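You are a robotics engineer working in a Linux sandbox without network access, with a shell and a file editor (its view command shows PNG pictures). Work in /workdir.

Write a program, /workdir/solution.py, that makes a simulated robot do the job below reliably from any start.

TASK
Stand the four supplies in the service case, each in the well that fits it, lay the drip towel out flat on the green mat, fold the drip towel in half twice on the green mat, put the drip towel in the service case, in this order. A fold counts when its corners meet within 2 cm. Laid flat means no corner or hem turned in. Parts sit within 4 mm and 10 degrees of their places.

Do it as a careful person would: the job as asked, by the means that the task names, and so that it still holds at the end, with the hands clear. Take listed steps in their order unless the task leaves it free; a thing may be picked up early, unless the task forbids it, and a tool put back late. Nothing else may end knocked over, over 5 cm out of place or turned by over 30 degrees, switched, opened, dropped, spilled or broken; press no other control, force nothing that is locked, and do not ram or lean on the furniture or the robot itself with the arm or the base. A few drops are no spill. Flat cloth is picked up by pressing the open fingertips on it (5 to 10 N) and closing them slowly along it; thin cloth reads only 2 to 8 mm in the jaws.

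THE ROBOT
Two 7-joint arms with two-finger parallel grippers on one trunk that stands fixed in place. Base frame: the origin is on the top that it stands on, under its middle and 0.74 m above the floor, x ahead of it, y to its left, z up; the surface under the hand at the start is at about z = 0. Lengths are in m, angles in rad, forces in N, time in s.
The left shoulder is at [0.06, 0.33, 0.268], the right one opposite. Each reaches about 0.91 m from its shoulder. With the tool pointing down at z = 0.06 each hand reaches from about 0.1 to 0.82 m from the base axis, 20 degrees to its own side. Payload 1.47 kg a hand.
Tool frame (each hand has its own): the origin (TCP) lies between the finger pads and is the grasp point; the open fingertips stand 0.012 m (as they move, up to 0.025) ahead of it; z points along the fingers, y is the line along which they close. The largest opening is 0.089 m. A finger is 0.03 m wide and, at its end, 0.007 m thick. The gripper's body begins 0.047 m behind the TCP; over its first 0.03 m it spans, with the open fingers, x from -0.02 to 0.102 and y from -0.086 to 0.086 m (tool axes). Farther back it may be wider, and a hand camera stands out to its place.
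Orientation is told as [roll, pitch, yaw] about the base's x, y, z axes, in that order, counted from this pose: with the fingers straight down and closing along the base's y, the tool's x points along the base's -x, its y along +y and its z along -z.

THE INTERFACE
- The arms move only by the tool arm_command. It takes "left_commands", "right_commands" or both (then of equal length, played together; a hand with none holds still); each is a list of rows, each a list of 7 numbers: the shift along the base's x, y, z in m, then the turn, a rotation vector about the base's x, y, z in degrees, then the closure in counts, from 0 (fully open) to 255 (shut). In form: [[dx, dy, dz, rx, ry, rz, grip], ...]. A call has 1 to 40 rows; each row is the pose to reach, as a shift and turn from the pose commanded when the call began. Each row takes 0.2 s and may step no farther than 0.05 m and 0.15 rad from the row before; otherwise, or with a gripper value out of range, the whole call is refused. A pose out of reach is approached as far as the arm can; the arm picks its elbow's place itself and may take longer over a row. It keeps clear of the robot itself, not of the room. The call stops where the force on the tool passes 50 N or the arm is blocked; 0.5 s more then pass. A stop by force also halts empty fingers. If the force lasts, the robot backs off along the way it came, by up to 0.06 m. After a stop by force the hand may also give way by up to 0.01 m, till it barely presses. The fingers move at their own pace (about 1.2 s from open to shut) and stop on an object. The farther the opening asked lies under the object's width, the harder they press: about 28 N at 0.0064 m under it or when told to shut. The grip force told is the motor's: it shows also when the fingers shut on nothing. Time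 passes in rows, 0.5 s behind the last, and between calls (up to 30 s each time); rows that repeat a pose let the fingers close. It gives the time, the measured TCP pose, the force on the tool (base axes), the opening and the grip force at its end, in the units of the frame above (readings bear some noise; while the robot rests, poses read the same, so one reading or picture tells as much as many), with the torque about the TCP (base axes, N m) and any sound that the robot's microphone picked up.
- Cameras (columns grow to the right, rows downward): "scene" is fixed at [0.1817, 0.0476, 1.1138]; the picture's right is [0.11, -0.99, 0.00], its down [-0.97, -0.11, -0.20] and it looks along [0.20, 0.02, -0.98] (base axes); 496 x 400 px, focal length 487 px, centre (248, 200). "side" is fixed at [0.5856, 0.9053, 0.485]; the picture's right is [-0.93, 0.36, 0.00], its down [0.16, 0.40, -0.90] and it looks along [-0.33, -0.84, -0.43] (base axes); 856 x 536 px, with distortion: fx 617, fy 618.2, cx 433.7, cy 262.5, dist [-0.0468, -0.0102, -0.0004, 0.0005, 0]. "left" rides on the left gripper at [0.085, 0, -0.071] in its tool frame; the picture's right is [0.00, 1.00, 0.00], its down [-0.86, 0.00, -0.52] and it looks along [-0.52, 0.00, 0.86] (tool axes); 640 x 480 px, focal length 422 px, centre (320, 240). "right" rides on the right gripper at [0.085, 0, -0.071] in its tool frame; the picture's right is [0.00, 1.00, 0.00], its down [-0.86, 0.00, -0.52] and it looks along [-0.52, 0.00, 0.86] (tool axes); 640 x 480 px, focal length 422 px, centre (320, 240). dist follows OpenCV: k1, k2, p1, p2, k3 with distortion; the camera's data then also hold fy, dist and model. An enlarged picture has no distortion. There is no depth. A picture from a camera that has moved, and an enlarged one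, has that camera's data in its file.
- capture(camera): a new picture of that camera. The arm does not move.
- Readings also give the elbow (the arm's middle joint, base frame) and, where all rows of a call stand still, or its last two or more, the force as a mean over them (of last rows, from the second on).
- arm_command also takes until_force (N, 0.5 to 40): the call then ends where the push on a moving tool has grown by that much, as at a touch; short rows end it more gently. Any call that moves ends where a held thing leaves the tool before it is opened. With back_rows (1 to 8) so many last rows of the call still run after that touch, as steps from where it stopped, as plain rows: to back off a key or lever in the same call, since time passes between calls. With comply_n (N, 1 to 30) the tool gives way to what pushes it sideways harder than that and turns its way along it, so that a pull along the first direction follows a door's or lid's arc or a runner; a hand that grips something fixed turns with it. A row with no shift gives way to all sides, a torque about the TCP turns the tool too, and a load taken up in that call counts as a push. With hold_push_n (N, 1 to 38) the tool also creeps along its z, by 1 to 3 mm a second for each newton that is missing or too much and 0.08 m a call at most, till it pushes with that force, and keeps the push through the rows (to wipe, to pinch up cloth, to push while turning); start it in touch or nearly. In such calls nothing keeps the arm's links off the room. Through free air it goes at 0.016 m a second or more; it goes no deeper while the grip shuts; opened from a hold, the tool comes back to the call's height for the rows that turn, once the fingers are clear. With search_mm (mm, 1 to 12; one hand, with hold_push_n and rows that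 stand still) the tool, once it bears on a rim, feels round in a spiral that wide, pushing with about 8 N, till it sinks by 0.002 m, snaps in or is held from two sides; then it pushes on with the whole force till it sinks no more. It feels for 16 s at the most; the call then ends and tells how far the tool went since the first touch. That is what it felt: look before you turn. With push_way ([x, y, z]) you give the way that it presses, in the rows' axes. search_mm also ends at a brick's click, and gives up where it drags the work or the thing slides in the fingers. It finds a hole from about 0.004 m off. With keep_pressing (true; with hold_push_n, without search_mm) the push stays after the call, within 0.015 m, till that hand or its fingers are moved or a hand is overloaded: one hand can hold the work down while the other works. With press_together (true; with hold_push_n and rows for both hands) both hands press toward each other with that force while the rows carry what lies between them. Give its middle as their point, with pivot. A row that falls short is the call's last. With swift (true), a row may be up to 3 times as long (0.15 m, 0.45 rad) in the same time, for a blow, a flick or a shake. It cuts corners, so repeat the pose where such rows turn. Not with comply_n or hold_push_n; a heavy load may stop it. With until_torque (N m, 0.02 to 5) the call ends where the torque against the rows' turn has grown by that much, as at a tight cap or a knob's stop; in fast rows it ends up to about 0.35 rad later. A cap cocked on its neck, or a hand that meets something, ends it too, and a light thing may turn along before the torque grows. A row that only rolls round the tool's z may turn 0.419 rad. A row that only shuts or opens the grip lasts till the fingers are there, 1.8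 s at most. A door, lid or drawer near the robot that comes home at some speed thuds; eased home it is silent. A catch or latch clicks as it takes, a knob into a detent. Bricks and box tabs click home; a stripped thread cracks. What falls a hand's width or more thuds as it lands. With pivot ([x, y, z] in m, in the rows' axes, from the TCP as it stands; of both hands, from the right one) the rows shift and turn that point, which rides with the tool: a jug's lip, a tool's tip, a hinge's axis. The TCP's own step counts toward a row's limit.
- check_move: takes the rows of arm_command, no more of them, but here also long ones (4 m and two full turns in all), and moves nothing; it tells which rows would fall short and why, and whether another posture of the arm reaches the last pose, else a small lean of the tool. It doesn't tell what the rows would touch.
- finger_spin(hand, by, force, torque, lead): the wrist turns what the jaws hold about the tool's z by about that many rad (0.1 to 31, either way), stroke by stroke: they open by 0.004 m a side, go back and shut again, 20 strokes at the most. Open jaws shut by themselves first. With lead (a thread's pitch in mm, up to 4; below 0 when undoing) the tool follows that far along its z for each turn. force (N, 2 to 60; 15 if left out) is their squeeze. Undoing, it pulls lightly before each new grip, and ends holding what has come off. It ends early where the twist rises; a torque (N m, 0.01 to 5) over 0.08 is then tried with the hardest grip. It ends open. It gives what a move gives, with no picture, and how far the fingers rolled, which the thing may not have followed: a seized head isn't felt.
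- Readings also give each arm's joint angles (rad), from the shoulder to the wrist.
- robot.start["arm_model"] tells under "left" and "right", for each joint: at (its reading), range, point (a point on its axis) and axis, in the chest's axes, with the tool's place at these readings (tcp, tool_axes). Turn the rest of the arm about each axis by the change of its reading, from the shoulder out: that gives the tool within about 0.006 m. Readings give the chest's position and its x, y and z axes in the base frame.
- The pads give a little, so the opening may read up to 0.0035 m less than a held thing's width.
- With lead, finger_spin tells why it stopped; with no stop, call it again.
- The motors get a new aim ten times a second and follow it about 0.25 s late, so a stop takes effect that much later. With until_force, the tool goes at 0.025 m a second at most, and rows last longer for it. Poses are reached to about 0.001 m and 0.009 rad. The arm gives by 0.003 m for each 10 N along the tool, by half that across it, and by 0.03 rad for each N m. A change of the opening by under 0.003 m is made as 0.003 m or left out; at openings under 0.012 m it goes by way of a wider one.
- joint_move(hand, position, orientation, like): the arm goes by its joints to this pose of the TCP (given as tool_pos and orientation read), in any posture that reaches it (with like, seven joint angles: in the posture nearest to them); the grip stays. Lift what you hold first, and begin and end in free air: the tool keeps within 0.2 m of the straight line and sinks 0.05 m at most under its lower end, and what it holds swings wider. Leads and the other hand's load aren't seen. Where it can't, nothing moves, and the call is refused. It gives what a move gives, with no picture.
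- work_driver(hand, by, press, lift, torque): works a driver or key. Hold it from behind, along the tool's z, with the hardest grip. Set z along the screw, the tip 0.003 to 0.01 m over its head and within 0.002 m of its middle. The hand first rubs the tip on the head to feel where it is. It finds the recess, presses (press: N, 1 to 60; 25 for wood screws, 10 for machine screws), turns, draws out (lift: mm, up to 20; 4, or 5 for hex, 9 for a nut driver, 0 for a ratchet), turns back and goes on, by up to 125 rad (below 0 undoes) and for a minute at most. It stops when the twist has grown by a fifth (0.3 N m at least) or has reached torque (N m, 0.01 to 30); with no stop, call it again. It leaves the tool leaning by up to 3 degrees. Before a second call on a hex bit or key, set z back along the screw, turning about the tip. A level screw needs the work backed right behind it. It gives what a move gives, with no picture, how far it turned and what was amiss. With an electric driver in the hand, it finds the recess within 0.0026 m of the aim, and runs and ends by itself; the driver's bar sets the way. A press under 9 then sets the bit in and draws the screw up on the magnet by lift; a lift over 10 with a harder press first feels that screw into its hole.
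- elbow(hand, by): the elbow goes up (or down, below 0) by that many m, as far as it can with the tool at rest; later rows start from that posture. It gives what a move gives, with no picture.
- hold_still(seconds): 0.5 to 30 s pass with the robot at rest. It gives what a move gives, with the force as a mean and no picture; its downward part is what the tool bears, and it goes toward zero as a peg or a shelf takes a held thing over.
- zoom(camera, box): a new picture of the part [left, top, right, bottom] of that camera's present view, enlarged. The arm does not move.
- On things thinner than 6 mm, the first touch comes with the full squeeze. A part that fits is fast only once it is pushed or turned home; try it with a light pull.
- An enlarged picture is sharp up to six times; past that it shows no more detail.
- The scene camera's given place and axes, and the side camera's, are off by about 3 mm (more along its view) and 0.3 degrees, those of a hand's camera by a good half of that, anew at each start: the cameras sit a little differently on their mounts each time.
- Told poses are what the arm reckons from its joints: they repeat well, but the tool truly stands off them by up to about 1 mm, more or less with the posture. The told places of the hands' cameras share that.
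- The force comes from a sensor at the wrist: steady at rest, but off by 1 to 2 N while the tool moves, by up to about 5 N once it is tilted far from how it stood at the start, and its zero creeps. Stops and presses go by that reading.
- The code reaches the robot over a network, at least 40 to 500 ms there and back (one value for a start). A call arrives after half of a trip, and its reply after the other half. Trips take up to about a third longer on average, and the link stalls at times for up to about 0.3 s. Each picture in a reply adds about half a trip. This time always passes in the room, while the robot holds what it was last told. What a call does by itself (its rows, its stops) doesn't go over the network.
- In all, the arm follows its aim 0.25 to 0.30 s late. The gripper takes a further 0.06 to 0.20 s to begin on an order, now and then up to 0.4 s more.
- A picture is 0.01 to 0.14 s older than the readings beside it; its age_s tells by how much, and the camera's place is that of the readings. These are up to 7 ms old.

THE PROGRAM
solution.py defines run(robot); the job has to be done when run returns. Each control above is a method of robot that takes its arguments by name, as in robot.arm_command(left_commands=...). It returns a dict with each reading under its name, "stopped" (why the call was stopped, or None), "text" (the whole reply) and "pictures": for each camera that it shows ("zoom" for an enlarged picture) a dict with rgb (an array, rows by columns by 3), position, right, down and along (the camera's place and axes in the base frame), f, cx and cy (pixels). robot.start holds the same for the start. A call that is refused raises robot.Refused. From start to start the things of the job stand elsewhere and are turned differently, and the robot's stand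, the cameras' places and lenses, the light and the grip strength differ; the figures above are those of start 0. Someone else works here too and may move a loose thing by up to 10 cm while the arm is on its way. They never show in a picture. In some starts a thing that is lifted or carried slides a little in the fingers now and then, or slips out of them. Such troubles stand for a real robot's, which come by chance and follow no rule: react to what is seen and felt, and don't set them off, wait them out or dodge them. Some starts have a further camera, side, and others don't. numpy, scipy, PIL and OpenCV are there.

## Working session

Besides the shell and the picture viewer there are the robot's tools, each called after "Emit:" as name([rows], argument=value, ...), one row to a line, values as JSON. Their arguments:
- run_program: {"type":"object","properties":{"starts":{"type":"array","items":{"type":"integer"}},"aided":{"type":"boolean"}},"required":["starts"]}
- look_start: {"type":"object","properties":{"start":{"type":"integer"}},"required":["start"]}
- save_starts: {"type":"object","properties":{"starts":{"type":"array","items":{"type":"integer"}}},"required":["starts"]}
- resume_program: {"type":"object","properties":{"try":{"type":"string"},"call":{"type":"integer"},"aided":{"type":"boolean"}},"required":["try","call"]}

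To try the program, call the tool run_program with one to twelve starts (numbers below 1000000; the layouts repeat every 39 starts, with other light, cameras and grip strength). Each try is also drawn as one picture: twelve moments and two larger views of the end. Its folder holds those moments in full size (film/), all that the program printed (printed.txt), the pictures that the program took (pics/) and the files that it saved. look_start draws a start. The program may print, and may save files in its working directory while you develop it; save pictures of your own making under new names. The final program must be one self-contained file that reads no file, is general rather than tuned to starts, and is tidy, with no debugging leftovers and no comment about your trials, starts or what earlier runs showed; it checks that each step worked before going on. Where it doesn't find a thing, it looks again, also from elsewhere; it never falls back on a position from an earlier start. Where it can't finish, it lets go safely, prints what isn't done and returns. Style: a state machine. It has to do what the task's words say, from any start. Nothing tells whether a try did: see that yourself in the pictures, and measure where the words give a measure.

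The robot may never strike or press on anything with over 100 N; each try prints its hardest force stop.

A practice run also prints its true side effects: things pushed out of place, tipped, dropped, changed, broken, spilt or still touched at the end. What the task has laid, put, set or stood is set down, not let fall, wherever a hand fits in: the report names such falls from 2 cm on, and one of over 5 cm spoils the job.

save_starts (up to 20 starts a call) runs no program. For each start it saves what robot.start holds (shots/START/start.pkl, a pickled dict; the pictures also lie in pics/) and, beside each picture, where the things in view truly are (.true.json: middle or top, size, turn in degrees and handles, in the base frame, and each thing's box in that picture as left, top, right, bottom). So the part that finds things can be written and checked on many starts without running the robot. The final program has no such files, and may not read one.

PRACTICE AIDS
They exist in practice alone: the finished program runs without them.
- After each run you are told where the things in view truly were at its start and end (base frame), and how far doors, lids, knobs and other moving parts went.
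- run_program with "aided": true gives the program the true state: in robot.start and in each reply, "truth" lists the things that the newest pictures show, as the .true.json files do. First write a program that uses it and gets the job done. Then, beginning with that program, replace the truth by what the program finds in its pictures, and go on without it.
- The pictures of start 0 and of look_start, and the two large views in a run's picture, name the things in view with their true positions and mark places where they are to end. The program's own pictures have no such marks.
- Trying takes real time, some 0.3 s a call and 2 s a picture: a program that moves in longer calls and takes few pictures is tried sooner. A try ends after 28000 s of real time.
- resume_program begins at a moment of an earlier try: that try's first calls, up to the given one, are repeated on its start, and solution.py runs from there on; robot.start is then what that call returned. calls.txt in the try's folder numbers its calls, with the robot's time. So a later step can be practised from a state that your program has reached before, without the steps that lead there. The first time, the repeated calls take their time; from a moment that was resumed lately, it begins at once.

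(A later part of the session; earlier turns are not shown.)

```bash
cd /workdir; cat src/e_models.py src/f_supplies.py
```

```text
# ---------------------------------------------------------------- fitting rigid things to pictures

def ring(size, z, centre=(0.0, 0.0)):
    """Corner points of a level circle of one size, or a level rectangle of two."""
    if np.isscalar(size):
        flat = size / 2 * np.array([along(angle) for angle in np.arange(32) * np.pi / 16])
    else:
        flat = Square(vec(0, 0), 0.0, np.array(size)).corners()
    return np.column_stack([flat + centre, np.full(len(flat), z)])


def dots(starts, ends):
    """Points about 2 mm apart on the segments, with their directions and their segments' numbers."""
    counts = np.ceil(np.linalg.norm(ends - starts, axis=1) / 0.0028).astype(int)
    owners = np.repeat(np.arange(len(starts)), counts)
    shares = np.concatenate([(np.arange(count) + 0.5) / count for count in counts])
    return starts[owners] + shares[:, None] * (ends - starts)[owners], (ends - starts)[owners], owners


class Solid:
    """The convex body that some rings of points span."""

    def __init__(self, *rings):
        hull = ConvexHull(np.vstack(rings))
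        self.normals, self.offsets = hull.equations[:, :3], hull.equations[:, 3]
        edges = np.array([(face, other, *np.delete(hull.simplices[face], k))
                          for face, others in enumerate(hull.neighbors) for k, other in enumerate(others)
                          if face < other and self.normals[face] @ self.normals[other] < 0.9999])
        self.spots, self.ways, owners = dots(hull.points[edges[:, 2]], hull.points[edges[:, 3]])
        self.faces = edges[owners, :2]
        self.sharp = self.normals[self.faces].prod(1).sum(1) < 0.9

    def heights(self, points):
        return points @ self.normals.T + self.offsets

    def edges(self, eye):
        first, second = (self.heights(eye) > 0)[self.faces].T
        shown = (first != second) | (first & second & self.sharp)
        return self.spots[shown], self.ways[shown]

    def hides(self, eye, points, margin):
        start, end = self.heights(points) - margin, self.heights(eye) - margin
        crossing = start / (start - end + 1e-12)
        return np.where(end < start, crossing, 0).max(1).clip(0) < np.where(end > start, crossing, 1).min(1)


class Model:
    """A rigid thing in its own axes: its solids, and closed lines that show on it."""

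    def __init__(self, solids, lines=()):
        self.solids = solids
        self.marks = [dots(line, np.roll(line, 1, 0))[:2] for line in lines]

    def edges(self, eye):
        spots, ways = map(np.vstack, zip(*[solid.edges(eye) for solid in self.solids], *self.marks))
        shown = ~self.hides(eye, spots, -0.0002)
        return spots[shown], ways[shown]

    def hides(self, eye, points, margin):
        return np.any([np.zeros(len(points))] + [solid.hides(eye, points, margin) for solid in self.solids], 0)

    def distance(self, points):
        return min(solid.heights(points).max(1).min() for solid in self.solids)


class Thing(NamedTuple):
    """A model in its place, and how well the pictures bear that out."""
    model: Model
    pose: Pose
    score: float = 0.0

    def distance(self, points):
        return self.model.distance(self.pose.local(points))

    def balls(self, radius):
        spots = np.vstack([solid.spots[::12] for solid in self.model.solids])
        return np.column_stack([self.pose.place(spots), np.full(len(spots), radius)])

    def hides(self, eye, points, margin):
        return self.model.hides(self.pose.local(eye), self.pose.local(points), margin)

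    def sight(self, view, others):
        """The points of its edges that the view should show, and twice the angle of the slope there."""
        spots, ways = self.model.edges(self.pose.local(view.eye))
        spots, ways = self.pose.place(spots), ways @ self.pose.R.T
        shown = view.sees(spots[None])[0]
        for other in others:
            shown &= ~other.hides(view.eye, spots, 0.001)
        run = view.project(spots + 0.01 * ways) - view.project(spots)
        return spots[shown], 2 * np.arctan2(run[shown, 0], -run[shown, 1])

    def match(self, sights, trials, sigma):
        """For each trial shift and turn, the mean strength of the pictures' edges under its own."""
        total, count, turns = 0.0, 8, turn(trials[:, 3:]).transpose(0, 2, 1)
        for view, spots, angles in sights:
            slopes = view.sample(view.edge_map(sigma), self.pose.p + trials[:, None, :3] + (spots - self.pose.p) @ turns)
            strength = np.sqrt(np.clip(slopes[..., 0] * np.cos(angles) + slopes[..., 1] * np.sin(angles), 0, None))
            total, count = total + (strength / (strength + 7)).sum(1), count + len(spots)
        return total / count + np.zeros(len(trials))

    def fitted(self, views, moves, others=()):
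        """The thing where it matches the pictures best; each move is a shift and turn that it may take either way."""
        sights = [(view, *self.sight(view, others)) for view in views]
        sights = [sight for sight in sights if len(sight[1])]
        random, moves = np.random.default_rng(0), np.array(moves)
        trials = np.vstack([np.zeros(len(moves)), random.uniform(-1, 1, (300 * len(moves), len(moves)))])
        for step in range(14):
            scores = self.match(sights, trials @ moves, 1.8 if step < 3 else 0.9) - 0.01 * (trials ** 2).sum(1)
            best = trials[np.argsort(-scores)[:12]]
            a, b, c = best[random.integers(12, size=(3, 70))]
            trials = np.vstack([best, a + 0.7 * (b - c) + random.normal(0, 0.15 * 0.75 ** step, a.shape)])
        move = best[0] @ moves
        return Thing(self.model, Pose(self.pose.p + move[:3], turn(move[3:]) @ self.pose.R), scores.max())


def slides(shift, spin=0.0):
    """The moves of a thing that stays on its floor."""
    return [move for move in np.diag([shift, shift, 0, 0, 0, spin]) if move.any()]


def best_of(things):
    return max(things, key=lambda thing: thing.score, default=Thing(None, None))

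# ---------------------------------------------------------------- the case and the supplies

FLOOR = 0.004                     # height of the floors of the supply tray, the case and its wells
RIM = 0.02                        # height of the wells' rims
CASE_SIZE = vec(0.204, 0.256)
CASE_MIDDLE = vec(0.0, 0.1006)    # the case's own axes begin at the row of wells, and x runs along it
COMPARTMENT_MIDDLE = vec(0.0, 0.1246)
COMPARTMENT_SIZE = vec(0.196, 0.199)
ROUND = 12                        # turns at which a round thing may be taken
GREEN, PURPLE, RED = ((-1, 1, 0), (0, 1, -1)), ((1, -1, 0), (0, -1, 1)), ((1, -2, 1), (1, 0, -1))


def block(size, low, high, centre=(0.0, 0.0)):
    return Solid(ring(size, low, centre), ring(size, high, centre))


def flask(width, shoulder, neck, top):
    return Model([Solid(ring(width, 0), ring(width, shoulder), ring(0.0163, neck)), block(0.0161, neck, top)])


class Supply(NamedTuple):
    name: str
    model: Model
    width: float                  # between the fingers
    symmetry: int                 # the number of turns about its axis in which it looks the same
    tint: tuple                   # weights of red, green and blue; its colour makes both sums high
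    spot: tuple                   # size and height of the coloured part
    least_score: float            # its edges match at least this well where it truly is
    grip: float                   # height of the fingertips over its foot
    well_size: object
    well_x: float

    def turns(self):
        return np.arange(self.symmetry) * 2 * np.pi / self.symmetry

    def slides(self, shift, spin):
        return slides(shift, spin * (self.symmetry != ROUND))

    def well(self, case):
        return case.times(upright(vec(self.well_x, 0, FLOOR), 0.0))

    def grasp(self, pitch):
        """The tool's pose in the supply's axes; with a pitch above zero the hand camera rises over it."""
        return tool(vec(0, 0, self.grip + 0.025 * np.cos(pitch) + 0.015 * abs(np.sin(pitch))), 0.0, (pitch, 0.0))


SUPPLIES = (
    Supply("power bridge", Model([block((0.052, 0.012), 0, 0.029)]),
           0.012, 2, GREEN, (0.0017, 0.04), 0.42, 0.018, (0.0541, 0.0143), 0.0638),
    Supply("test strip tub", Model([block((0.0235, 0.0235), 0, 0.047), block((0.0245, 0.0245), 0.047, 0.055)]),
           0.025, 4, PURPLE, (0.005, 0.029), 0.32, 0.029, (0.0262, 0.0262), 0.011),
    Supply("dye dropper", flask(0.021, 0.043, 0.049, 0.063),
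           0.021, ROUND, RED, (0.006, 0.032), 0.41, 0.029, 0.0229, -0.0297),
    Supply("inhibitor bottle", flask(0.028, 0.048, 0.0555, 0.07),
           0.028, ROUND, GREEN, (0.008, 0.044), 0.4, 0.029, 0.0298, -0.0726))
WALLS = Model([block((0.004, CASE_SIZE[1]), 0, 0.03, CASE_MIDDLE + (x, 0)) for x in (-0.1, 0.1)]
              + [block((CASE_SIZE[0], 0.004), 0, 0.03, CASE_MIDDLE + (0, y)) for y in (-0.126, 0.126)])
CASE = Model(WALLS.solids + [block((0.196, 0.0485), 0, RIM, (0, 0.0008))])
WELLS = Model([], [ring(supply.well_size, RIM, (supply.well_x, 0)) for supply in SUPPLIES])


def footprint(pose, middle, size):
    return Square(pose.place(at(middle, 0))[:2], heading(pose.R[:, 0]), size)


def case_guesses(view):
    """Poses at which the picture shows a dark box with a lighter strip full of dark holes."""
    cell, points = 2 * MAP_CELL, map_points(RIM)[::2, ::2]
    light = view.sample(blur(np.log(np.float32(view.rgb).mean(2) + 40), 1), points)
    light = np.where(view.sees(points), light, np.median(light[view.sees(points)]))
    offsets, found = np.moveaxis(np.mgrid[-60:61, -60:61], 0, -1) * cell, []
    for angle in np.radians(np.arange(0, 360, 4)):
        local = Square(vec(0, 0), angle, CASE_SIZE).local(offsets) + CASE_MIDDLE
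        outside = Square(CASE_MIDDLE, 0.0, CASE_SIZE).beyond(local)
        holes = np.any([Square(vec(supply.well_x, 0), 0.0, supply.well_size * vec(0.7, 0.7)).beyond(local) < 0
                        for supply in SUPPLIES], 0)
        strip = (outside < -0.004) & (local[..., 1] < 0.023) & ~holes
        parts = ((outside > 0.004) & (outside < 0.018), 1), ((outside < 0) & (local[..., 1] > 0.03), -1), (strip, 1), (holes, -1)
        scores = cv2.filter2D(light, -1, np.float32(sum(sign * part / part.sum() for part, sign in parts)))
        centre = points[np.unravel_index(scores.argmax(), scores.shape)][:2]
        found.append((scores.max(), angle, Square(centre, angle, CASE_SIZE).place(*-CASE_MIDDLE)))
    return [upright(at(origin, 0), angle) for _, angle, origin in sorted(found, key=lambda f: -f[0])[:4]]


def fit_case(view, pose, shift, spin, others=()):
    return Thing(WELLS, pose).fitted([view], slides(shift, spin), [Thing(WALLS, pose), *others])


def colour_spots(view, supply, others):
    """Points at which the picture shows spots of the supply's colour, the clearest first."""
    size, height = supply.spot
    sigma = size * view.focal / view.eye[2]
    tint = blur((np.log(np.float32(view.rgb) + 30) @ np.float32(supply.tint).T).min(2), sigma).clip(-0.05)
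    spots = (tint - cv2.morphologyEx(tint, cv2.MORPH_OPEN, np.ones((int(6 * sigma),) * 2))) * view.clear
    rows, columns = np.nonzero((spots == ndimage.maximum_filter(spots, 21)) & (spots > 0.07))
    order = np.argsort(-spots[rows, columns])
    points = [at(point, height) for point in view.on_plane(np.column_stack([columns, rows])[order], height)]
    return [point for point in points if not any(other.hides(view.eye, point[None], 0.003)[0] for other in others)]


def find_supply(view, supply, last, others):
    """The supply where it was last seen, or else at a spot of its colour; it has no score if it is at neither."""
    if last:
        found = last.fitted([view], supply.slides(0.004, 0.05), others)
        if found.score > supply.least_score:
            return found
    yaws = [0.0] if supply.symmetry == ROUND else np.arange(0, 2 * np.pi / supply.symmetry, 0.3)
    for spot in colour_spots(view, supply, [other for other in others if other.model is not CASE])[:4]:
        found = best_of(Thing(supply.model, upright(at(spot, FLOOR), yaw)).fitted([view], supply.slides(0.013, 0.2), others)
                        for yaw in yaws).fitted([view], supply.slides(0.008, 0.05), others)
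        if found.score > supply.least_score:
            return found
    return best_of([])


def hand_points(opening):
    """Points on the fingers, the gripper's body and its camera, in the tool's axes."""
    fingers = [(x, side * (opening / 2 + y), z) for x in (-0.015, 0, 0.015) for side in (-1, 1)
               for z, thickness in ((0.024, 0.007), (0.01, 0.009), (-0.005, 0.012), (-0.02, 0.02), (-0.035, 0.03))
               for y in (0, thickness)]
    body = [(x, y, -0.047) for x in (-0.02, 0.02) for y in np.linspace(-0.06, 0.06, 7)]
    return np.array(fingers + body + [(x, y, -0.047) for x in np.linspace(0.06, 0.105, 4) for y in (-0.02, 0, 0.02)])


# ---------------------------------------------------------------- standing the supplies

PITCHES = (0.0, 0.25, -0.2, 0.5, 0.75)
APPROACH_ROOM = 0.016             # the jaws open this much wider than a supply to come down round it
RELEASE_ROOM = 0.008
CARRY_LOW, CARRY_HIGH = 0.038, 0.083      # a supply is lifted this far to clear the case, or the other supplies
ABOVE = 0.13


class SupplyWork:
    """Finds the case and the supplies, and stands them in their wells with the left hand."""

    def __init__(self, body):
        self.body = body
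        self.case = None
        self.things = {}

    def others(self, supply):
        return [Thing(CASE, self.case)] + [thing for name, thing in self.things.items() if name != supply.name]

    def lookouts(self, mat):
        """Pictures of the table to the left of the mat, from one place after another."""
        for ahead, left, height in ((0.03, 0.37, 0.46), (0.13, 0.33, 0.36), (-0.04, 0.33, 0.38),
                                    (0.08, 0.22, 0.38), (0.08, 0.5, 0.38)):
            aim = mat.place(ahead, left)
            eye = at(aim + vec(max(0.0, 0.4 - aim[0]), -0.04), height)
            self.body.go_to("left", [camera_pose(eye, at(aim, 0), vec(x, y)) for y in (-1, 1) for x in (0, -0.5, 0.5)])
            if self.body.opening("left") < 0.085:
                self.body.grip(["left"], 0)
            yield self.body.picture("left")

    def find_case(self, view):
        found = fit_case(view, self.case, 0.004, 0.03, self.things.values()) if self.case else best_of([])
        if found.score < 0.5:
            found = best_of(fit_case(view, guess, 0.008, 0.06, self.things.values()) for guess in case_guesses(view))
        dbg('case', found.pose.p, round(heading(found.pose.R[:, 0]), 3), round(found.score, 2))
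        return found.pose if found.score > 0.45 else None

    def survey(self, mat):
        """Looks till it has seen the case and all supplies, or has looked everywhere."""
        case, things = None, {}
        for view in self.lookouts(mat):
            case = case or self.find_case(view)
            for supply in SUPPLIES[::-1]:
                if case and supply.name not in things:
                    found = find_supply(view, supply, self.things.get(supply.name), [Thing(CASE, case), *things.values()])
                    dbg('found', supply.name, found)
                    if found.score:
                        things[supply.name] = found
            if len(things) == len(SUPPLIES):
                break
        if not case:
            raise Setback("the service case is not in view")
        self.case, self.things = case, things
        self.body.obstacles["case"] = footprint(case, CASE_MIDDLE, CASE_SIZE).wall_balls(0.03)
        self.body.obstacles["supplies"] = np.vstack([np.zeros((0, 4))] + [thing.balls(0.003) for thing in things.values()])

    def in_well(self, supply):
        thing = self.things.get(supply.name)
        return bool(thing) and norm(thing.pose.p - supply.well(self.case).p) < 0.004

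    def clearance(self, supply, poses, points):
        cloud = np.vstack([pose.place(points) for pose in poses])
        return min(other.distance(cloud) for other in self.others(supply))

    def transfer_path(self, supply, grasp, pick, place):
        """Waypoints from over the supply to over its well; it is carried as low as it can be."""
        load = np.vstack([hand_points(supply.width), grasp.local(supply.model.solids[0].spots)])
        low = subdivide({"left": [pick.raised(CARRY_LOW), place.raised(CARRY_LOW)]}, 0.008, 0.1)["left"]
        lift = CARRY_LOW if self.clearance(supply, low, load) > 0.007 else CARRY_HIGH
        return [pick.raised(ABOVE), pick.raised(0.07), pick, pick.raised(lift),
                place.raised(lift), place.raised(CARRY_LOW), place, place.raised(ABOVE)]

    def tool_poses(self, supply, pose, grasp, room):
        """The tool poses that hold the supply at this pose with the hand clear of other things, the easiest first."""
        arm, found = self.body.arms["left"], []
        for turned in supply.turns():
            held = pose.spun(turned).times(grasp)
            if self.clearance(supply, [held, held.raised(0.02)], hand_points(supply.width + room)) > 0.001:
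                q = arm.postures(held, self.body.joints("left"))
                if len(q):
                    found.append((np.percentile(arm.strain(q, arm.balls(q)), 15), held))
        return sorted((option for option in found if option[0] < UNFIT), key=lambda option: option[0])

    def transfers(self, supply):
        """Plans by which to move the supply to its well, with their grasps."""
        standing, options = self.things[supply.name].pose, []
        for pitch in PITCHES:
            places = self.tool_poses(supply, supply.well(self.case), supply.grasp(pitch), RELEASE_ROOM)
            options += [(strain + 1.5 * pitch ** 2 - 0.1 * pitch, pitch, place) for strain, place in places[:2]]
            if options and min(option[0] for option in options) < 0.1:
                break
        for _, pitch, place in sorted(options, key=lambda option: option[0]):
            grasp = supply.grasp(pitch)
            picks = sorted(self.tool_poses(supply, standing, grasp, APPROACH_ROOM + 0.004),
                           key=lambda option: option[0] + norm(rotvec_between(option[1].R, place.R)))
            paths = [self.transfer_path(supply, grasp, pick, place) for _, pick in picks[:3]]
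            if paths:
                dbg('transfer option', pitch)
                yield self.body.plan({"left": paths}, bias=0.1), grasp
        yield NO_PLAN, None

    def in_hand(self, view, supply, grasp, slid=False):
        """The supply as the hand camera sees it between the fingers."""
        hand = self.body.pose("left")
        moves = slides(0.004) + slid * [np.r_[0.008 * UP, 0, 0, 0], np.r_[0, 0, 0, 0.2 * hand.R[:, 1]]]
        return Thing(supply.model, hand.times(grasp.inverse())).fitted([view], moves, self.others(supply))

    def pick(self, supply, plan, grasp):
        """Takes the supply after a last look at it; returns the grasp as it came out."""
        body, path = self.body, plan.paths["left"]
        body.grips["left"] = closure(supply.width + APPROACH_ROOM)
        body.run({"left": [path[1]]}, 0.02)
        seen = Thing(supply.model, path[2].times(grasp.inverse()))
        seen = seen.fitted([body.picture("left")], supply.slides(0.007, 0.08), self.others(supply))
        dbg('close look', supply.name, seen)
        if seen.score < supply.least_score:
            raise Setback(f"the {supply.name} is no longer there")
        pick = seen.pose.times(grasp)
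        if body.move({"left": [pick.raised(0.055), pick]}, 0.01, until_force=5.0):
            raise Setback(f"the hand met something on its way to the {supply.name}")
        body.grip(["left"], SHUT)
        if not -0.005 < body.opening("left") - supply.width < 0.003:
            raise Setback(f"the {supply.name} is not squarely in the fingers")
        held = self.in_hand(body.picture("left"), supply, grasp)
        dbg('held', supply.name, held, grasp)
        return held.pose.inverse().times(body.pose("left"))

    def aim(self, supply, grasp):
        """Sees the held supply and its well in one picture; returns the tool pose that seats it."""
        hand, view = self.body.pose("left"), self.body.picture("left")
        held = self.in_hand(view, supply, grasp)
        slid = self.in_hand(view, supply, grasp, slid=True)
        dbg('aim', supply.name, held, slid, grasp)
        if slid.score > held.score + 0.04:
            held = slid
        case = fit_case(view, self.case, 0.005, 0.015, [held, *self.others(supply)[1:]])
        dbg('aim case', case, self.case)
        if case.score < 0.4:
            raise Setback("the service case is no longer there")
        goal = min((supply.well(case.pose).spun(turned) for turned in supply.turns()),
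                   key=lambda pose: norm(rotvec_between(pose.R, held.pose.R)))
        return goal.times(held.pose.inverse().times(hand))

    def seat(self, goal):
        """Lowers the held supply into its well, feeling for it if it meets the rim; tells if it is down."""
        body = self.body
        body.run({"left": [goal.raised(RIM - FLOOR + 0.006)]}, 0.01)
        body.move({"left": [goal.raised(-0.006)]}, 0.0022, until_force=4.0)
        dbg('lowered', round(body.pose("left").p[2] - goal.p[2], 4))
        if body.pose("left").p[2] > goal.p[2] + 0.004:
            body.grip(["left"], SHUT, SHUT, hold_push_n=9.0, search_mm=4.0, push_way=[0, 0, -1])
            dbg('searched', body.pose("left").p - goal.p)
        return body.pose("left").p[2] < goal.p[2] + 0.006

    def release(self, supply):
        self.body.grip(["left"], closure(supply.width + RELEASE_ROOM))
        hand = self.body.pose("left")
        self.body.run({"left": [hand.raised(0.045)]}, 0.015)
        self.body.run({"left": [hand.raised(ABOVE)]})

    def stand(self, supply):
        """Moves one supply to its well."""
        body = self.body
        plan, grasp = handiest(self.transfers(supply), 1.5)
        body.enter(plan)
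        grasp, path = self.pick(supply, plan, grasp), plan.paths["left"]
        body.run({"left": [body.pose("left").at_height(path[3].p[2])]}, 0.02)
        body.run(plan.leg(4, 6), 0.025)
        for _ in range(3):
            if self.seat(self.aim(supply, grasp)):
                self.things[supply.name] = Thing(supply.model, body.pose("left").times(grasp.inverse()))
                return self.release(supply)
            body.run({"left": [body.pose("left").at_height(path[5].p[2])]}, 0.015)
        raise Setback(f"the {supply.name} does not go into its well")
```

```bash
cd /workdir; cat src/g_towel.py
```

```text
# ---------------------------------------------------------------- the towel's shape

TOWEL = 0.313                     # side of the towel
SCRAP_TRAY = vec(0.095, 0.103)    # a tray of the towel's colour
CORNER_BERTH = 0.058              # pinches keep this far from the corners, which would stay creased
NARROWEST_HOLD = 0.112            # least distance between the two hands
WIDEST_HOLD = 0.215
WIDEST_SWING = np.radians(125)    # turned farther, the arms would cross
FLIP_COST = 0.15
HEM_INSET = 0.013
HEM_OPENING = 0.044


class Pinch(NamedTuple):
    """Where to take the cloth, the line along which the fingers close, and their opening."""
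    point: np.ndarray
    way: np.ndarray
    opening: float
    splay: float = 0.0            # extra lean of the wrist away from the other hand

    def yaws(self):
        return [heading(self.way) + sense * np.pi / 2 for sense in (1, -1)]


class Hold(NamedTuple):
    """Pinches for both hands, and how they swing round to lay the towel, perhaps on its other face."""
    cost: float
    pinches: tuple
    swing: float
    flips: bool
    one_hem: bool


class Shape:
    """The towel as it lies, with places along its rim and how unlike a bare hem each is."""
    STRIDE = 4

    def __init__(self, outline, relief):
        self.outline, self.relief = outline, relief
        points, stride = outline.points, self.STRIDE
        self.points = ndimage.uniform_filter1d(points, 4 * stride + 1, axis=0, mode="wrap")[::stride]
        chords = np.roll(points, -2 * stride, 0) - np.roll(points, 2 * stride, 0)
        self.inward = np.array([perp(unit(chord)) for chord in chords[::stride]])
        heights = relief(self.points[:, None] + vec(0.008, 0.015, 0.025, 0.035, 0.045)[:, None] * self.inward[:, None])
        excess = np.clip(heights - 0.0032, 0, 0.012) / 0.004
        self.thickness = ndimage.uniform_filter1d(excess @ vec(0.3, 0.3, 0.2, 0.15, 0.05), 3, mode="wrap")
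        tips = np.array([corner.point for corner in outline.corners if corner.angle < 2.0] + [vec(9, 9)])
        berth = np.linalg.norm(self.points[:, None] - tips, axis=2).min(1)
        bend = np.abs(outline.bends(0.016))[::stride]
        self.costs = (self.thickness + np.clip((CORNER_BERTH - berth) / 0.012, 0, None) ** 2
                      + 4 * np.clip(bend - 0.2, 0, None) ** 2)

    def pinch(self, index):
        return Pinch(self.points[index] + HEM_INSET * self.inward[index], self.inward[index], HEM_OPENING)

    def single_pinches(self):
        """Pinches on the rim that lie apart, the best first."""
        chosen = []
        for index in np.argsort(self.costs):
            if all(norm(self.points[index] - self.points[other]) > 0.04 for other in chosen):
                chosen.append(index)
                yield self.pinch(index)

    def holds(self, facing):
        """Unlike pairs of pinches by which to hang the towel and lay it toward `facing`, the best first."""
        count, found, chosen = len(self.points), [], []
        sites = np.flatnonzero(self.costs < 2.5)
        for i, j in itertools.permutations(sites, 2):
            span, steps = norm(self.points[j] - self.points[i]), (j - i) % count
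            if not (NARROWEST_HOLD < span < WIDEST_HOLD and steps < count / 2):
                continue
            between = np.arange(i, i + steps) % count
            inward = perp(unit(self.points[j] - self.points[i]))
            bow = np.abs((self.points[between] - self.points[i]) @ inward).max()
            cost = self.costs[i] + self.costs[j] + self.thickness[between].mean() + 10 * max(0, 0.195 - span)
            cost += np.clip((bow - 0.012) / 0.015, 0, 1.5)
            for flips in (False, True):
                swing = wrap(facing - heading(inward) + flips * np.pi)
                if abs(swing) < WIDEST_SWING:
                    found.append((cost + 0.15 * swing ** 2 + FLIP_COST * flips, i, j, swing, flips, bow < 0.02))
        for cost, i, j, swing, flips, one_hem in sorted(found):
            key = np.r_[self.points[i], self.points[j], flips]
            if all(np.abs(key - other).max() > 0.028 for other in chosen):
                chosen.append(key)
                yield Hold(cost, (self.pinch(i), self.pinch(j)), swing, flips, one_hem)

    def middle_pinch(self, across, sense, inset, opening):
        """A pinch midway along one of the two sides that run along `across`.

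        What the side lacks of the towel's length is taken to lie in its bumps.
        """
        centre, outward = self.outline.box.centre, sense * perp(across)
        a, b = ((self.outline.points - centre) @ np.array([across, outward]).T).T
        side = np.median(b[(b > 0) & (np.abs(a) < 0.025)])
        band = np.abs(b - side + 0.028) < 0.014
        low, high = np.median(a[band & (a < 0)]), np.median(a[band & (a > 0)])
        line = centre + np.linspace(low + 0.008, high - 0.008, 60)[:, None] * across + (side - 0.028) * outward
        heights = self.relief(line)
        bumps = np.clip(heights - np.median(heights) - 0.001, 0, 0.012).reshape(2, -1) ** 2
        share = (bumps[1].sum() - bumps[0].sum()) / (bumps.sum() + 2e-5)
        lack = TOWEL - (high - low)
        middle = (low + high) / 2 + (share * lack / 2 if 0 < lack < 0.04 else 0.0)
        dbg('middle', round(high - low, 4), round(share, 2))
        return Pinch(centre + middle * across + (side - inset) * outward, across, opening)


# ---------------------------------------------------------------- handling the towel

PINCH_FORCE = 7.0
HOVER = 0.13
TOUCH = 0.031                     # tool height at which half-open fingertips are just off the table
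TWO_LAYERS = 0.0032                # a loop of doubled cloth reads more than this in the jaws
LIFTED = 0.075
LAID = 0.046                      # tool height at which held cloth is let go
SLACK = 0.003                     # each hand comes this much nearer, as taut cloth pulls out of the grip
NEAREST_LAY = 0.24                # least x at which the hands lay cloth down
PAST_EDGE = 0.27                  # this far ahead of the mat's middle, cloth hangs clear of the table


class Stage(NamedTuple):
    """A waypoint of held cloth: the hold's middle, the share of its swing done, the wrists' lean."""
    middle: np.ndarray
    height: float
    share: float = 1.0
    lean: np.ndarray = vec(0, 0)


def tips(point, height, yaw, lean):
    """The tool pose whose fingertips are over the point."""
    return tool(at(point + 0.02 * lean, height), yaw, lean)


def hoist(middle, target, top, lean=vec(0, 0)):
    """Stages that lift the cloth and swing it round on the way to hang over `target`."""
    return [Stage(middle, 0.19, 0.0)] + [
        Stage(middle + share * (target - middle), min(top, 0.19 + 0.45 * share), share, share * lean)
        for share in np.linspace(0.2, 1, 5)]


def draw_down(start, end, depth, height):
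    """Stages that draw cloth hanging `depth` deep from over `start` down to `end` at this height."""
    return [Stage(start + 0.65 * (end - start), height + 0.2 * depth),
            Stage(start + 0.93 * (end - start), height + 0.01), Stage(end, height)]


TWEAK = None


class TowelWork:
    """Looks at the towel and handles it."""

    def __init__(self, body):
        self.body = body
        self.mat = None
        self.scrap_tray = None

    def watch(self, centre):
        """The hands step aside and look at the table round `centre`."""
        body = self.body
        for hand in sorted(HANDS, key=lambda h: -SIDE[h] * (body.pose(h).p[1] - centre[1])):
            side = SIDE[hand]
            eyes = [vec(0.4, centre[1] + side * out, 0.5) for out in (0.18, 0.28, 0.38, 0.48, 0.1)]
            body.go_to(hand, [camera_pose(eye, at(centre, 0) + vec(0, side * 0.03, 0), vec(0, -side))
                              for eye in eyes])
        if min(body.opening(hand) for hand in HANDS) < 0.085:
            body.grip(HANDS, 0)
        return [body.picture(hand) for hand in HANDS]

    def step_aside(self, hand):
        side, place = SIDE[hand], vec(0.42, SIDE[hand] * 0.52, 0.36)
        if norm(self.body.pose(hand).p - place) > 0.01:
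            self.body.go_to(hand, [tool(place, side * yaw, vec(-0.3, side * 0.3)) for yaw in (1.6, 2.4)])

    def align_cameras(self):
        """Looks at the mat from several sides with each hand, to learn just how the cameras sit."""
        body = self.body
        centre = find_mat([View(body.readings["pictures"]["scene"])]).centre
        looks = {hand: [view] for hand, view in zip(HANDS, self.watch(centre))}
        for hand, side in SIDE.items():
            self.step_aside(OTHER[hand])
            for eye, aim, tops in (((0.06, 0.03, 0.44), (0.0, -0.03), ((0, 1), (0.5, 1), (1, 0.5))),
                                   ((0.03, 0.02, 0.27), (0.03, 0.02), ((-1, 0), (-1, -0.5), (-1, 0.5)))):
                mirror = vec(1, side, 1)
                body.go_to(hand, [camera_pose(at(centre, 0) + mirror * eye, at(centre + mirror[:2] * aim, 0),
                                              mirror[:2] * top) for top in tops])
                looks[hand].append(body.picture(hand))
        body.mounts, self.mat = calibrate(looks, find_mat([looks[hand][0] for hand in HANDS]))

    def outline(self, views):
        patch, seen = colour_map(views, yellow, 0.003)
        cells = map_points(0)[..., :2]
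        patch &= self.mat.local(cells)[..., 0] < self.mat.size[0] / 2 + 0.035
        patch = ndimage.binary_fill_holes(patch)
        score, tray = find_box(patch, SCRAP_TRAY)
        if score > 0.68 and self.mat.beyond(tray.centre) > 0.03:
            self.scrap_tray = tray
            self.body.obstacles["scrap tray"] = tray.wall_balls(0.025)
        if self.scrap_tray:
            patch &= self.scrap_tray.beyond(cells) > 0.01
        patch = patch.astype(np.uint8)
        core = largest_blob(cv2.morphologyEx(patch, cv2.MORPH_OPEN, disc(0.01)))
        if core.sum() * MAP_CELL ** 2 < 0.012:
            raise Setback("the towel is not in view")
        blob = largest_blob(patch & cv2.dilate(core, disc(0.022)))
        dbg('survey', views)
        return Outline(blob), seen[cv2.dilate(blob, disc(0.005)) > 0].all()

    def find_towel(self, centre):
        for _ in range(3):
            views = self.watch(centre)
            outline, whole = self.outline(views)
            if whole:
                break
            centre = outline.centre
        return Shape(outline, Relief(views, self.mat, outline.points))

    def carry_paths(self, pinches, stages, swing):
        """For each hand, the ways to come down on its pinch, carry it through the stages, and leave."""
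        middle = np.mean([pinch.point for pinch in pinches.values()], axis=0)
        choices = {hand: [] for hand in pinches}
        for hand, pinch in pinches.items():
            span, elbow_room = norm(pinch.point - middle), self.body.arms[hand].elbow_room
            splay = pinch.splay + (np.clip(6 * (0.1 - span), 0, 0.26) if span else 0.0)
            narrow = splay > 0.1
            for ease, yaw in itertools.product((0.5, 1.0), pinch.yaws()):
                lean = splay * unit(pinch.point - middle) + (not narrow) * ease * elbow_room(pinch.point)
                most = 0.28 + pinch.splay
                lean = np.clip(lean @ perp(pinch.way), -most, most) * perp(pinch.way)
                path = [tips(pinch.point, z, yaw, lean) for z in (HOVER, TOUCH + 0.015 * norm(lean), LIFTED)]
                for stage in stages:
                    out = along(heading(pinch.point - middle) + stage.share * swing)
                    point = stage.middle + max(span - SLACK, 0) * out
                    room = ease * elbow_room(point)
                    room = 2 * (room @ perp(out)) * perp(out) if narrow else room
                    path.append(tips(point, stage.height, yaw + stage.share * swing, stage.lean + splay * out + room))
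                choices[hand].append(path + [path[-1].at_height(HOVER)])
        return choices

    def lay_stages(self, middle, depth, end, slant=0.0, lean=0.59, height=LAID):
        """Stages that hang the towel past the table's edge and draw it in, till the hold is at `end`.

        Its hem thus slides up over the edge, and no corner lands on its tip and tucks under.
        """
        end = max(end[0], NEAREST_LAY - self.mat.centre[0]), end[1]
        far = self.mat.place(PAST_EDGE, end[1] + np.tan(slant) * (PAST_EDGE - end[0]))
        top, lean = depth + 0.045, -lean * along(self.mat.angle)
        return (hoist(middle, far, top, lean) + [Stage(far, top - 0.075, 1, lean)]
                + draw_down(far, self.mat.place(*end), depth, height))

    def plan_lay(self, pinches, swing, depth, end, slant=0.0, height=LAID, tweak=None):
        stages = self.lay_stages((pinches[0].point + pinches[1].point) / 2, depth, end, slant, height=height)
        stages = tweak(stages) if tweak else stages
        leftward = perp(along(self.mat.angle - swing))
        pinches = dict(zip(HANDS, sorted(pinches, key=lambda pinch: -pinch.point @ leftward)))
        return self.body.plan(self.carry_paths(pinches, stages, wrap(swing + slant))), pinches

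    def pinch_up(self, plan, pinches):
        """Presses the fingertips on the cloth, closes them, and lifts it a little."""
        body, grip = self.body, closure(max(pinch.opening for pinch in pinches.values()))
        body.grips.update(dict.fromkeys(pinches, grip))
        body.move(plan.leg(1, 2, pinches), 0.025)
        body.grip(pinches, *[grip] * 4, SHUT, SHUT, hold_push_n=PINCH_FORCE)
        body.haul(plan.leg(2, 3, pinches), 0.025)
        dbg('pinched', list(pinches))
        self.check_hold(pinches)

    def check_hold(self, hands):
        if min(self.body.opening(hand) for hand in hands) < 0.0007:
            raise Setback("the towel is not in the fingers")

    def bring(self, plan):
        """Takes the pinched cloth through the air and draws it down."""
        self.body.haul(plan.leg(2, -5))
        dbg('hung', list(plan.paths))
        self.body.haul(plan.leg(-5, -1), 0.03)

    def let_go(self, plan):
        dbg('letgo', list(plan.paths))
        self.body.grip(plan.paths, closure(0.03))
        self.body.run(plan.leg(-1, None), 0.025)

    def carry(self, plan, pinches):
        self.body.enter(plan)
        dbg('entered', plan)
        self.pinch_up(plan, pinches)
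        self.bring(plan)
        self.let_go(plan)

    def draw_out(self, shape):
        """Hangs the towel from one hand and draws it onto the mat, so that a corner trails behind."""
        for pinch, hand in itertools.product(itertools.islice(shape.single_pinches(), 5), HANDS[::-1]):
            if SIDE[hand] * pinch.point[1] < -0.2:
                continue
            self.step_aside(OTHER[hand])
            paths = []
            for slant, left in ((0.42, -0.1), (0.2, -0.04), (-0.42, 0.03), (0.2, -0.12)):
                stages = self.lay_stages(pinch.point, 0.35, (-0.13, left), slant, 0.75)
                swing = wrap(self.mat.angle + slant - heading(pinch.way))
                paths += self.carry_paths({hand: pinch}, stages, swing)[hand]
            plan = self.body.plan({hand: paths}, bias=0.25)
            if plan is not NO_PLAN:
                dbg('act draw', [pinch])
                return self.carry(plan, {hand: pinch})
        raise Setback("neither hand reaches the towel")

    def spread(self, shape, worst):
        """Hangs the towel from both hands and lays it on the mat; returns the hold, if one is good enough."""
        for hold in itertools.islice(shape.holds(self.mat.angle), 10):
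            if hold.cost > worst:
                break
            middle = (hold.pinches[0].point + hold.pinches[1].point) / 2
            left = -0.02 + 0.6 * (middle - shape.outline.centre) @ perp(along(self.mat.angle - hold.swing))
            ends = [((-0.115, np.clip(left, -0.06, 0.02)), 0.0)] if hold.one_hem else [((-0.11, -0.08), 0.35), ((-0.1, -0.01), 0.0)]
            splays = (0.0, 0.2) if norm(middle - hold.pinches[0].point) > 0.075 else (0.0,)
            plan, pinches = handiest(
                self.plan_lay([pinch._replace(splay=splay) for pinch in hold.pinches], hold.swing, TOWEL, *end,
                              tweak=TWEAK if hold.flips else None) for splay in splays for end in ends)
            dbg('spread plan', round(hold.cost, 2), 'FT'[int(hold.one_hem)] + 'nf'[hold.flips], round(np.degrees(hold.swing)), round(plan.cost, 1))
            if plan is not NO_PLAN:
                dbg('act spread', pinches.values())
                self.flips = hold.flips
                self.carry(plan, pinches)
                self.flips = False
                return hold
        return None

    def fold_once(self, shape):
        """Lifts the flat towel by its middle line and lays it doubled, the fold toward the robot."""
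        angle = shape.outline.box.angle
        pinches = [shape.middle_pinch(along(angle), sense, 0.022, 0.034) for sense in (1, -1)]
        plan, pinches = handiest(self.plan_lay(pinches, self.mat.angle - angle, TOWEL / 2, (-0.06, left), height=0.035)
                                 for left in (-0.02, 0.01, -0.045))
        dbg('act fold', pinches.values())
        self.carry(plan, pinches)

    def fold_again(self, shape):
        """Lifts the doubled towel by its middle line and lays it down in four layers.

        The hand on the first fold raises a ridge in both layers; the other hand closes on that ridge.
        """
        body, angle = self.body, shape.outline.box.angle
        near = shape.middle_pinch(perp(along(angle)), 1, 0.02, 0.034)
        far = shape.middle_pinch(perp(along(angle)), -1, 0.02, 0.05)
        swing = self.mat.angle - angle
        plan, pinches = handiest(
            self.plan_lay([near, far._replace(splay=splay)], swing + sense * np.pi / 2, TOWEL / 2, (-0.02, left))
            for left in (0.0, 0.06, -0.06) for splay in (0.17, 0.0) for sense in (1, -1))
        dbg('act fold2', pinches.values())
        first, second = sorted(HANDS, key=lambda hand: pinches[hand].point[0])
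        body.enter(plan)
        self.pinch_up(plan, {first: pinches[first]})
        for lift, opening, press in ((0.0, 0.05, {}), (0.025, 0.05, {}), (0.0, 0.044, {"hold_push_n": 4.0})):
            if lift:
                body.haul({first: [body.pose(first).raised(lift)]}, 0.025)
            body.grip([second], closure(opening))
            body.run(plan.leg(1, 2, [second]), 0.025)
            dbg('ridge', [second])
            body.grip([second], *[closure(opening)] * 3 * len(press), SHUT, **press)
            dbg('pinched', [second])
            if body.opening(second) > TWO_LAYERS:
                break
        else:
            raise Setback("the fingers did not catch both layers")
        self.check_hold(HANDS)
        self.bring(plan)
        self.let_go(plan)

    def stow(self, shape, tray):
        """Takes the folded towel by its last fold and draws it in over a wall of the compartment."""
        body, inward = self.body, along(shape.outline.box.angle)
        pinch = Pinch(shape.middle_pinch(perp(inward), 1, 0.032, 0.0).point, inward, 0.046)
        paths = []
        for way in (along(tray.angle), -along(tray.angle)):
            outside = tray.centre - 0.135 * way
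            stages = hoist(pinch.point, outside, 0.21) + [Stage(outside, 0.17)]
            stages += draw_down(outside, tray.centre + 0.058 * way, TOWEL / 2, 0.04)
            paths += self.carry_paths({"left": pinch}, stages, wrap(heading(-way) - heading(inward)))["left"]
        aside = at(-inward * pinch.opening / 2, 0)
        self.step_aside("right")
        body.obstacles.pop("case", None)
        plan = body.plan({"left": [[pose.shifted(aside) for pose in path[:2]] + path[2:] for path in paths]})
        dbg('act stow', [pinch])
        body.enter(plan)
        body.grips["left"] = closure(pinch.opening)
        body.move(plan.leg(1, 2), 0.025)
        # The hand follows the closing fingers, so the one on the cloth pins all layers in place.
        openings = [pinch.opening] * 4 + list(np.linspace(pinch.opening, 0.014, 7)) + [0.0] * 3
        rows = [body.pose("left").shifted(at(inward * (pinch.opening - opening) / 2, 0)) for opening in openings]
        body.command({"left": rows[:1] + rows}, [closure(opening) for opening in openings], hold_push_n=PINCH_FORCE)
        body.haul(plan.leg(2, 3), 0.025)
        dbg('pinched', ['left'])
        self.check_hold(["left"])
        self.bring(plan)
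        self.let_go(plan)
```

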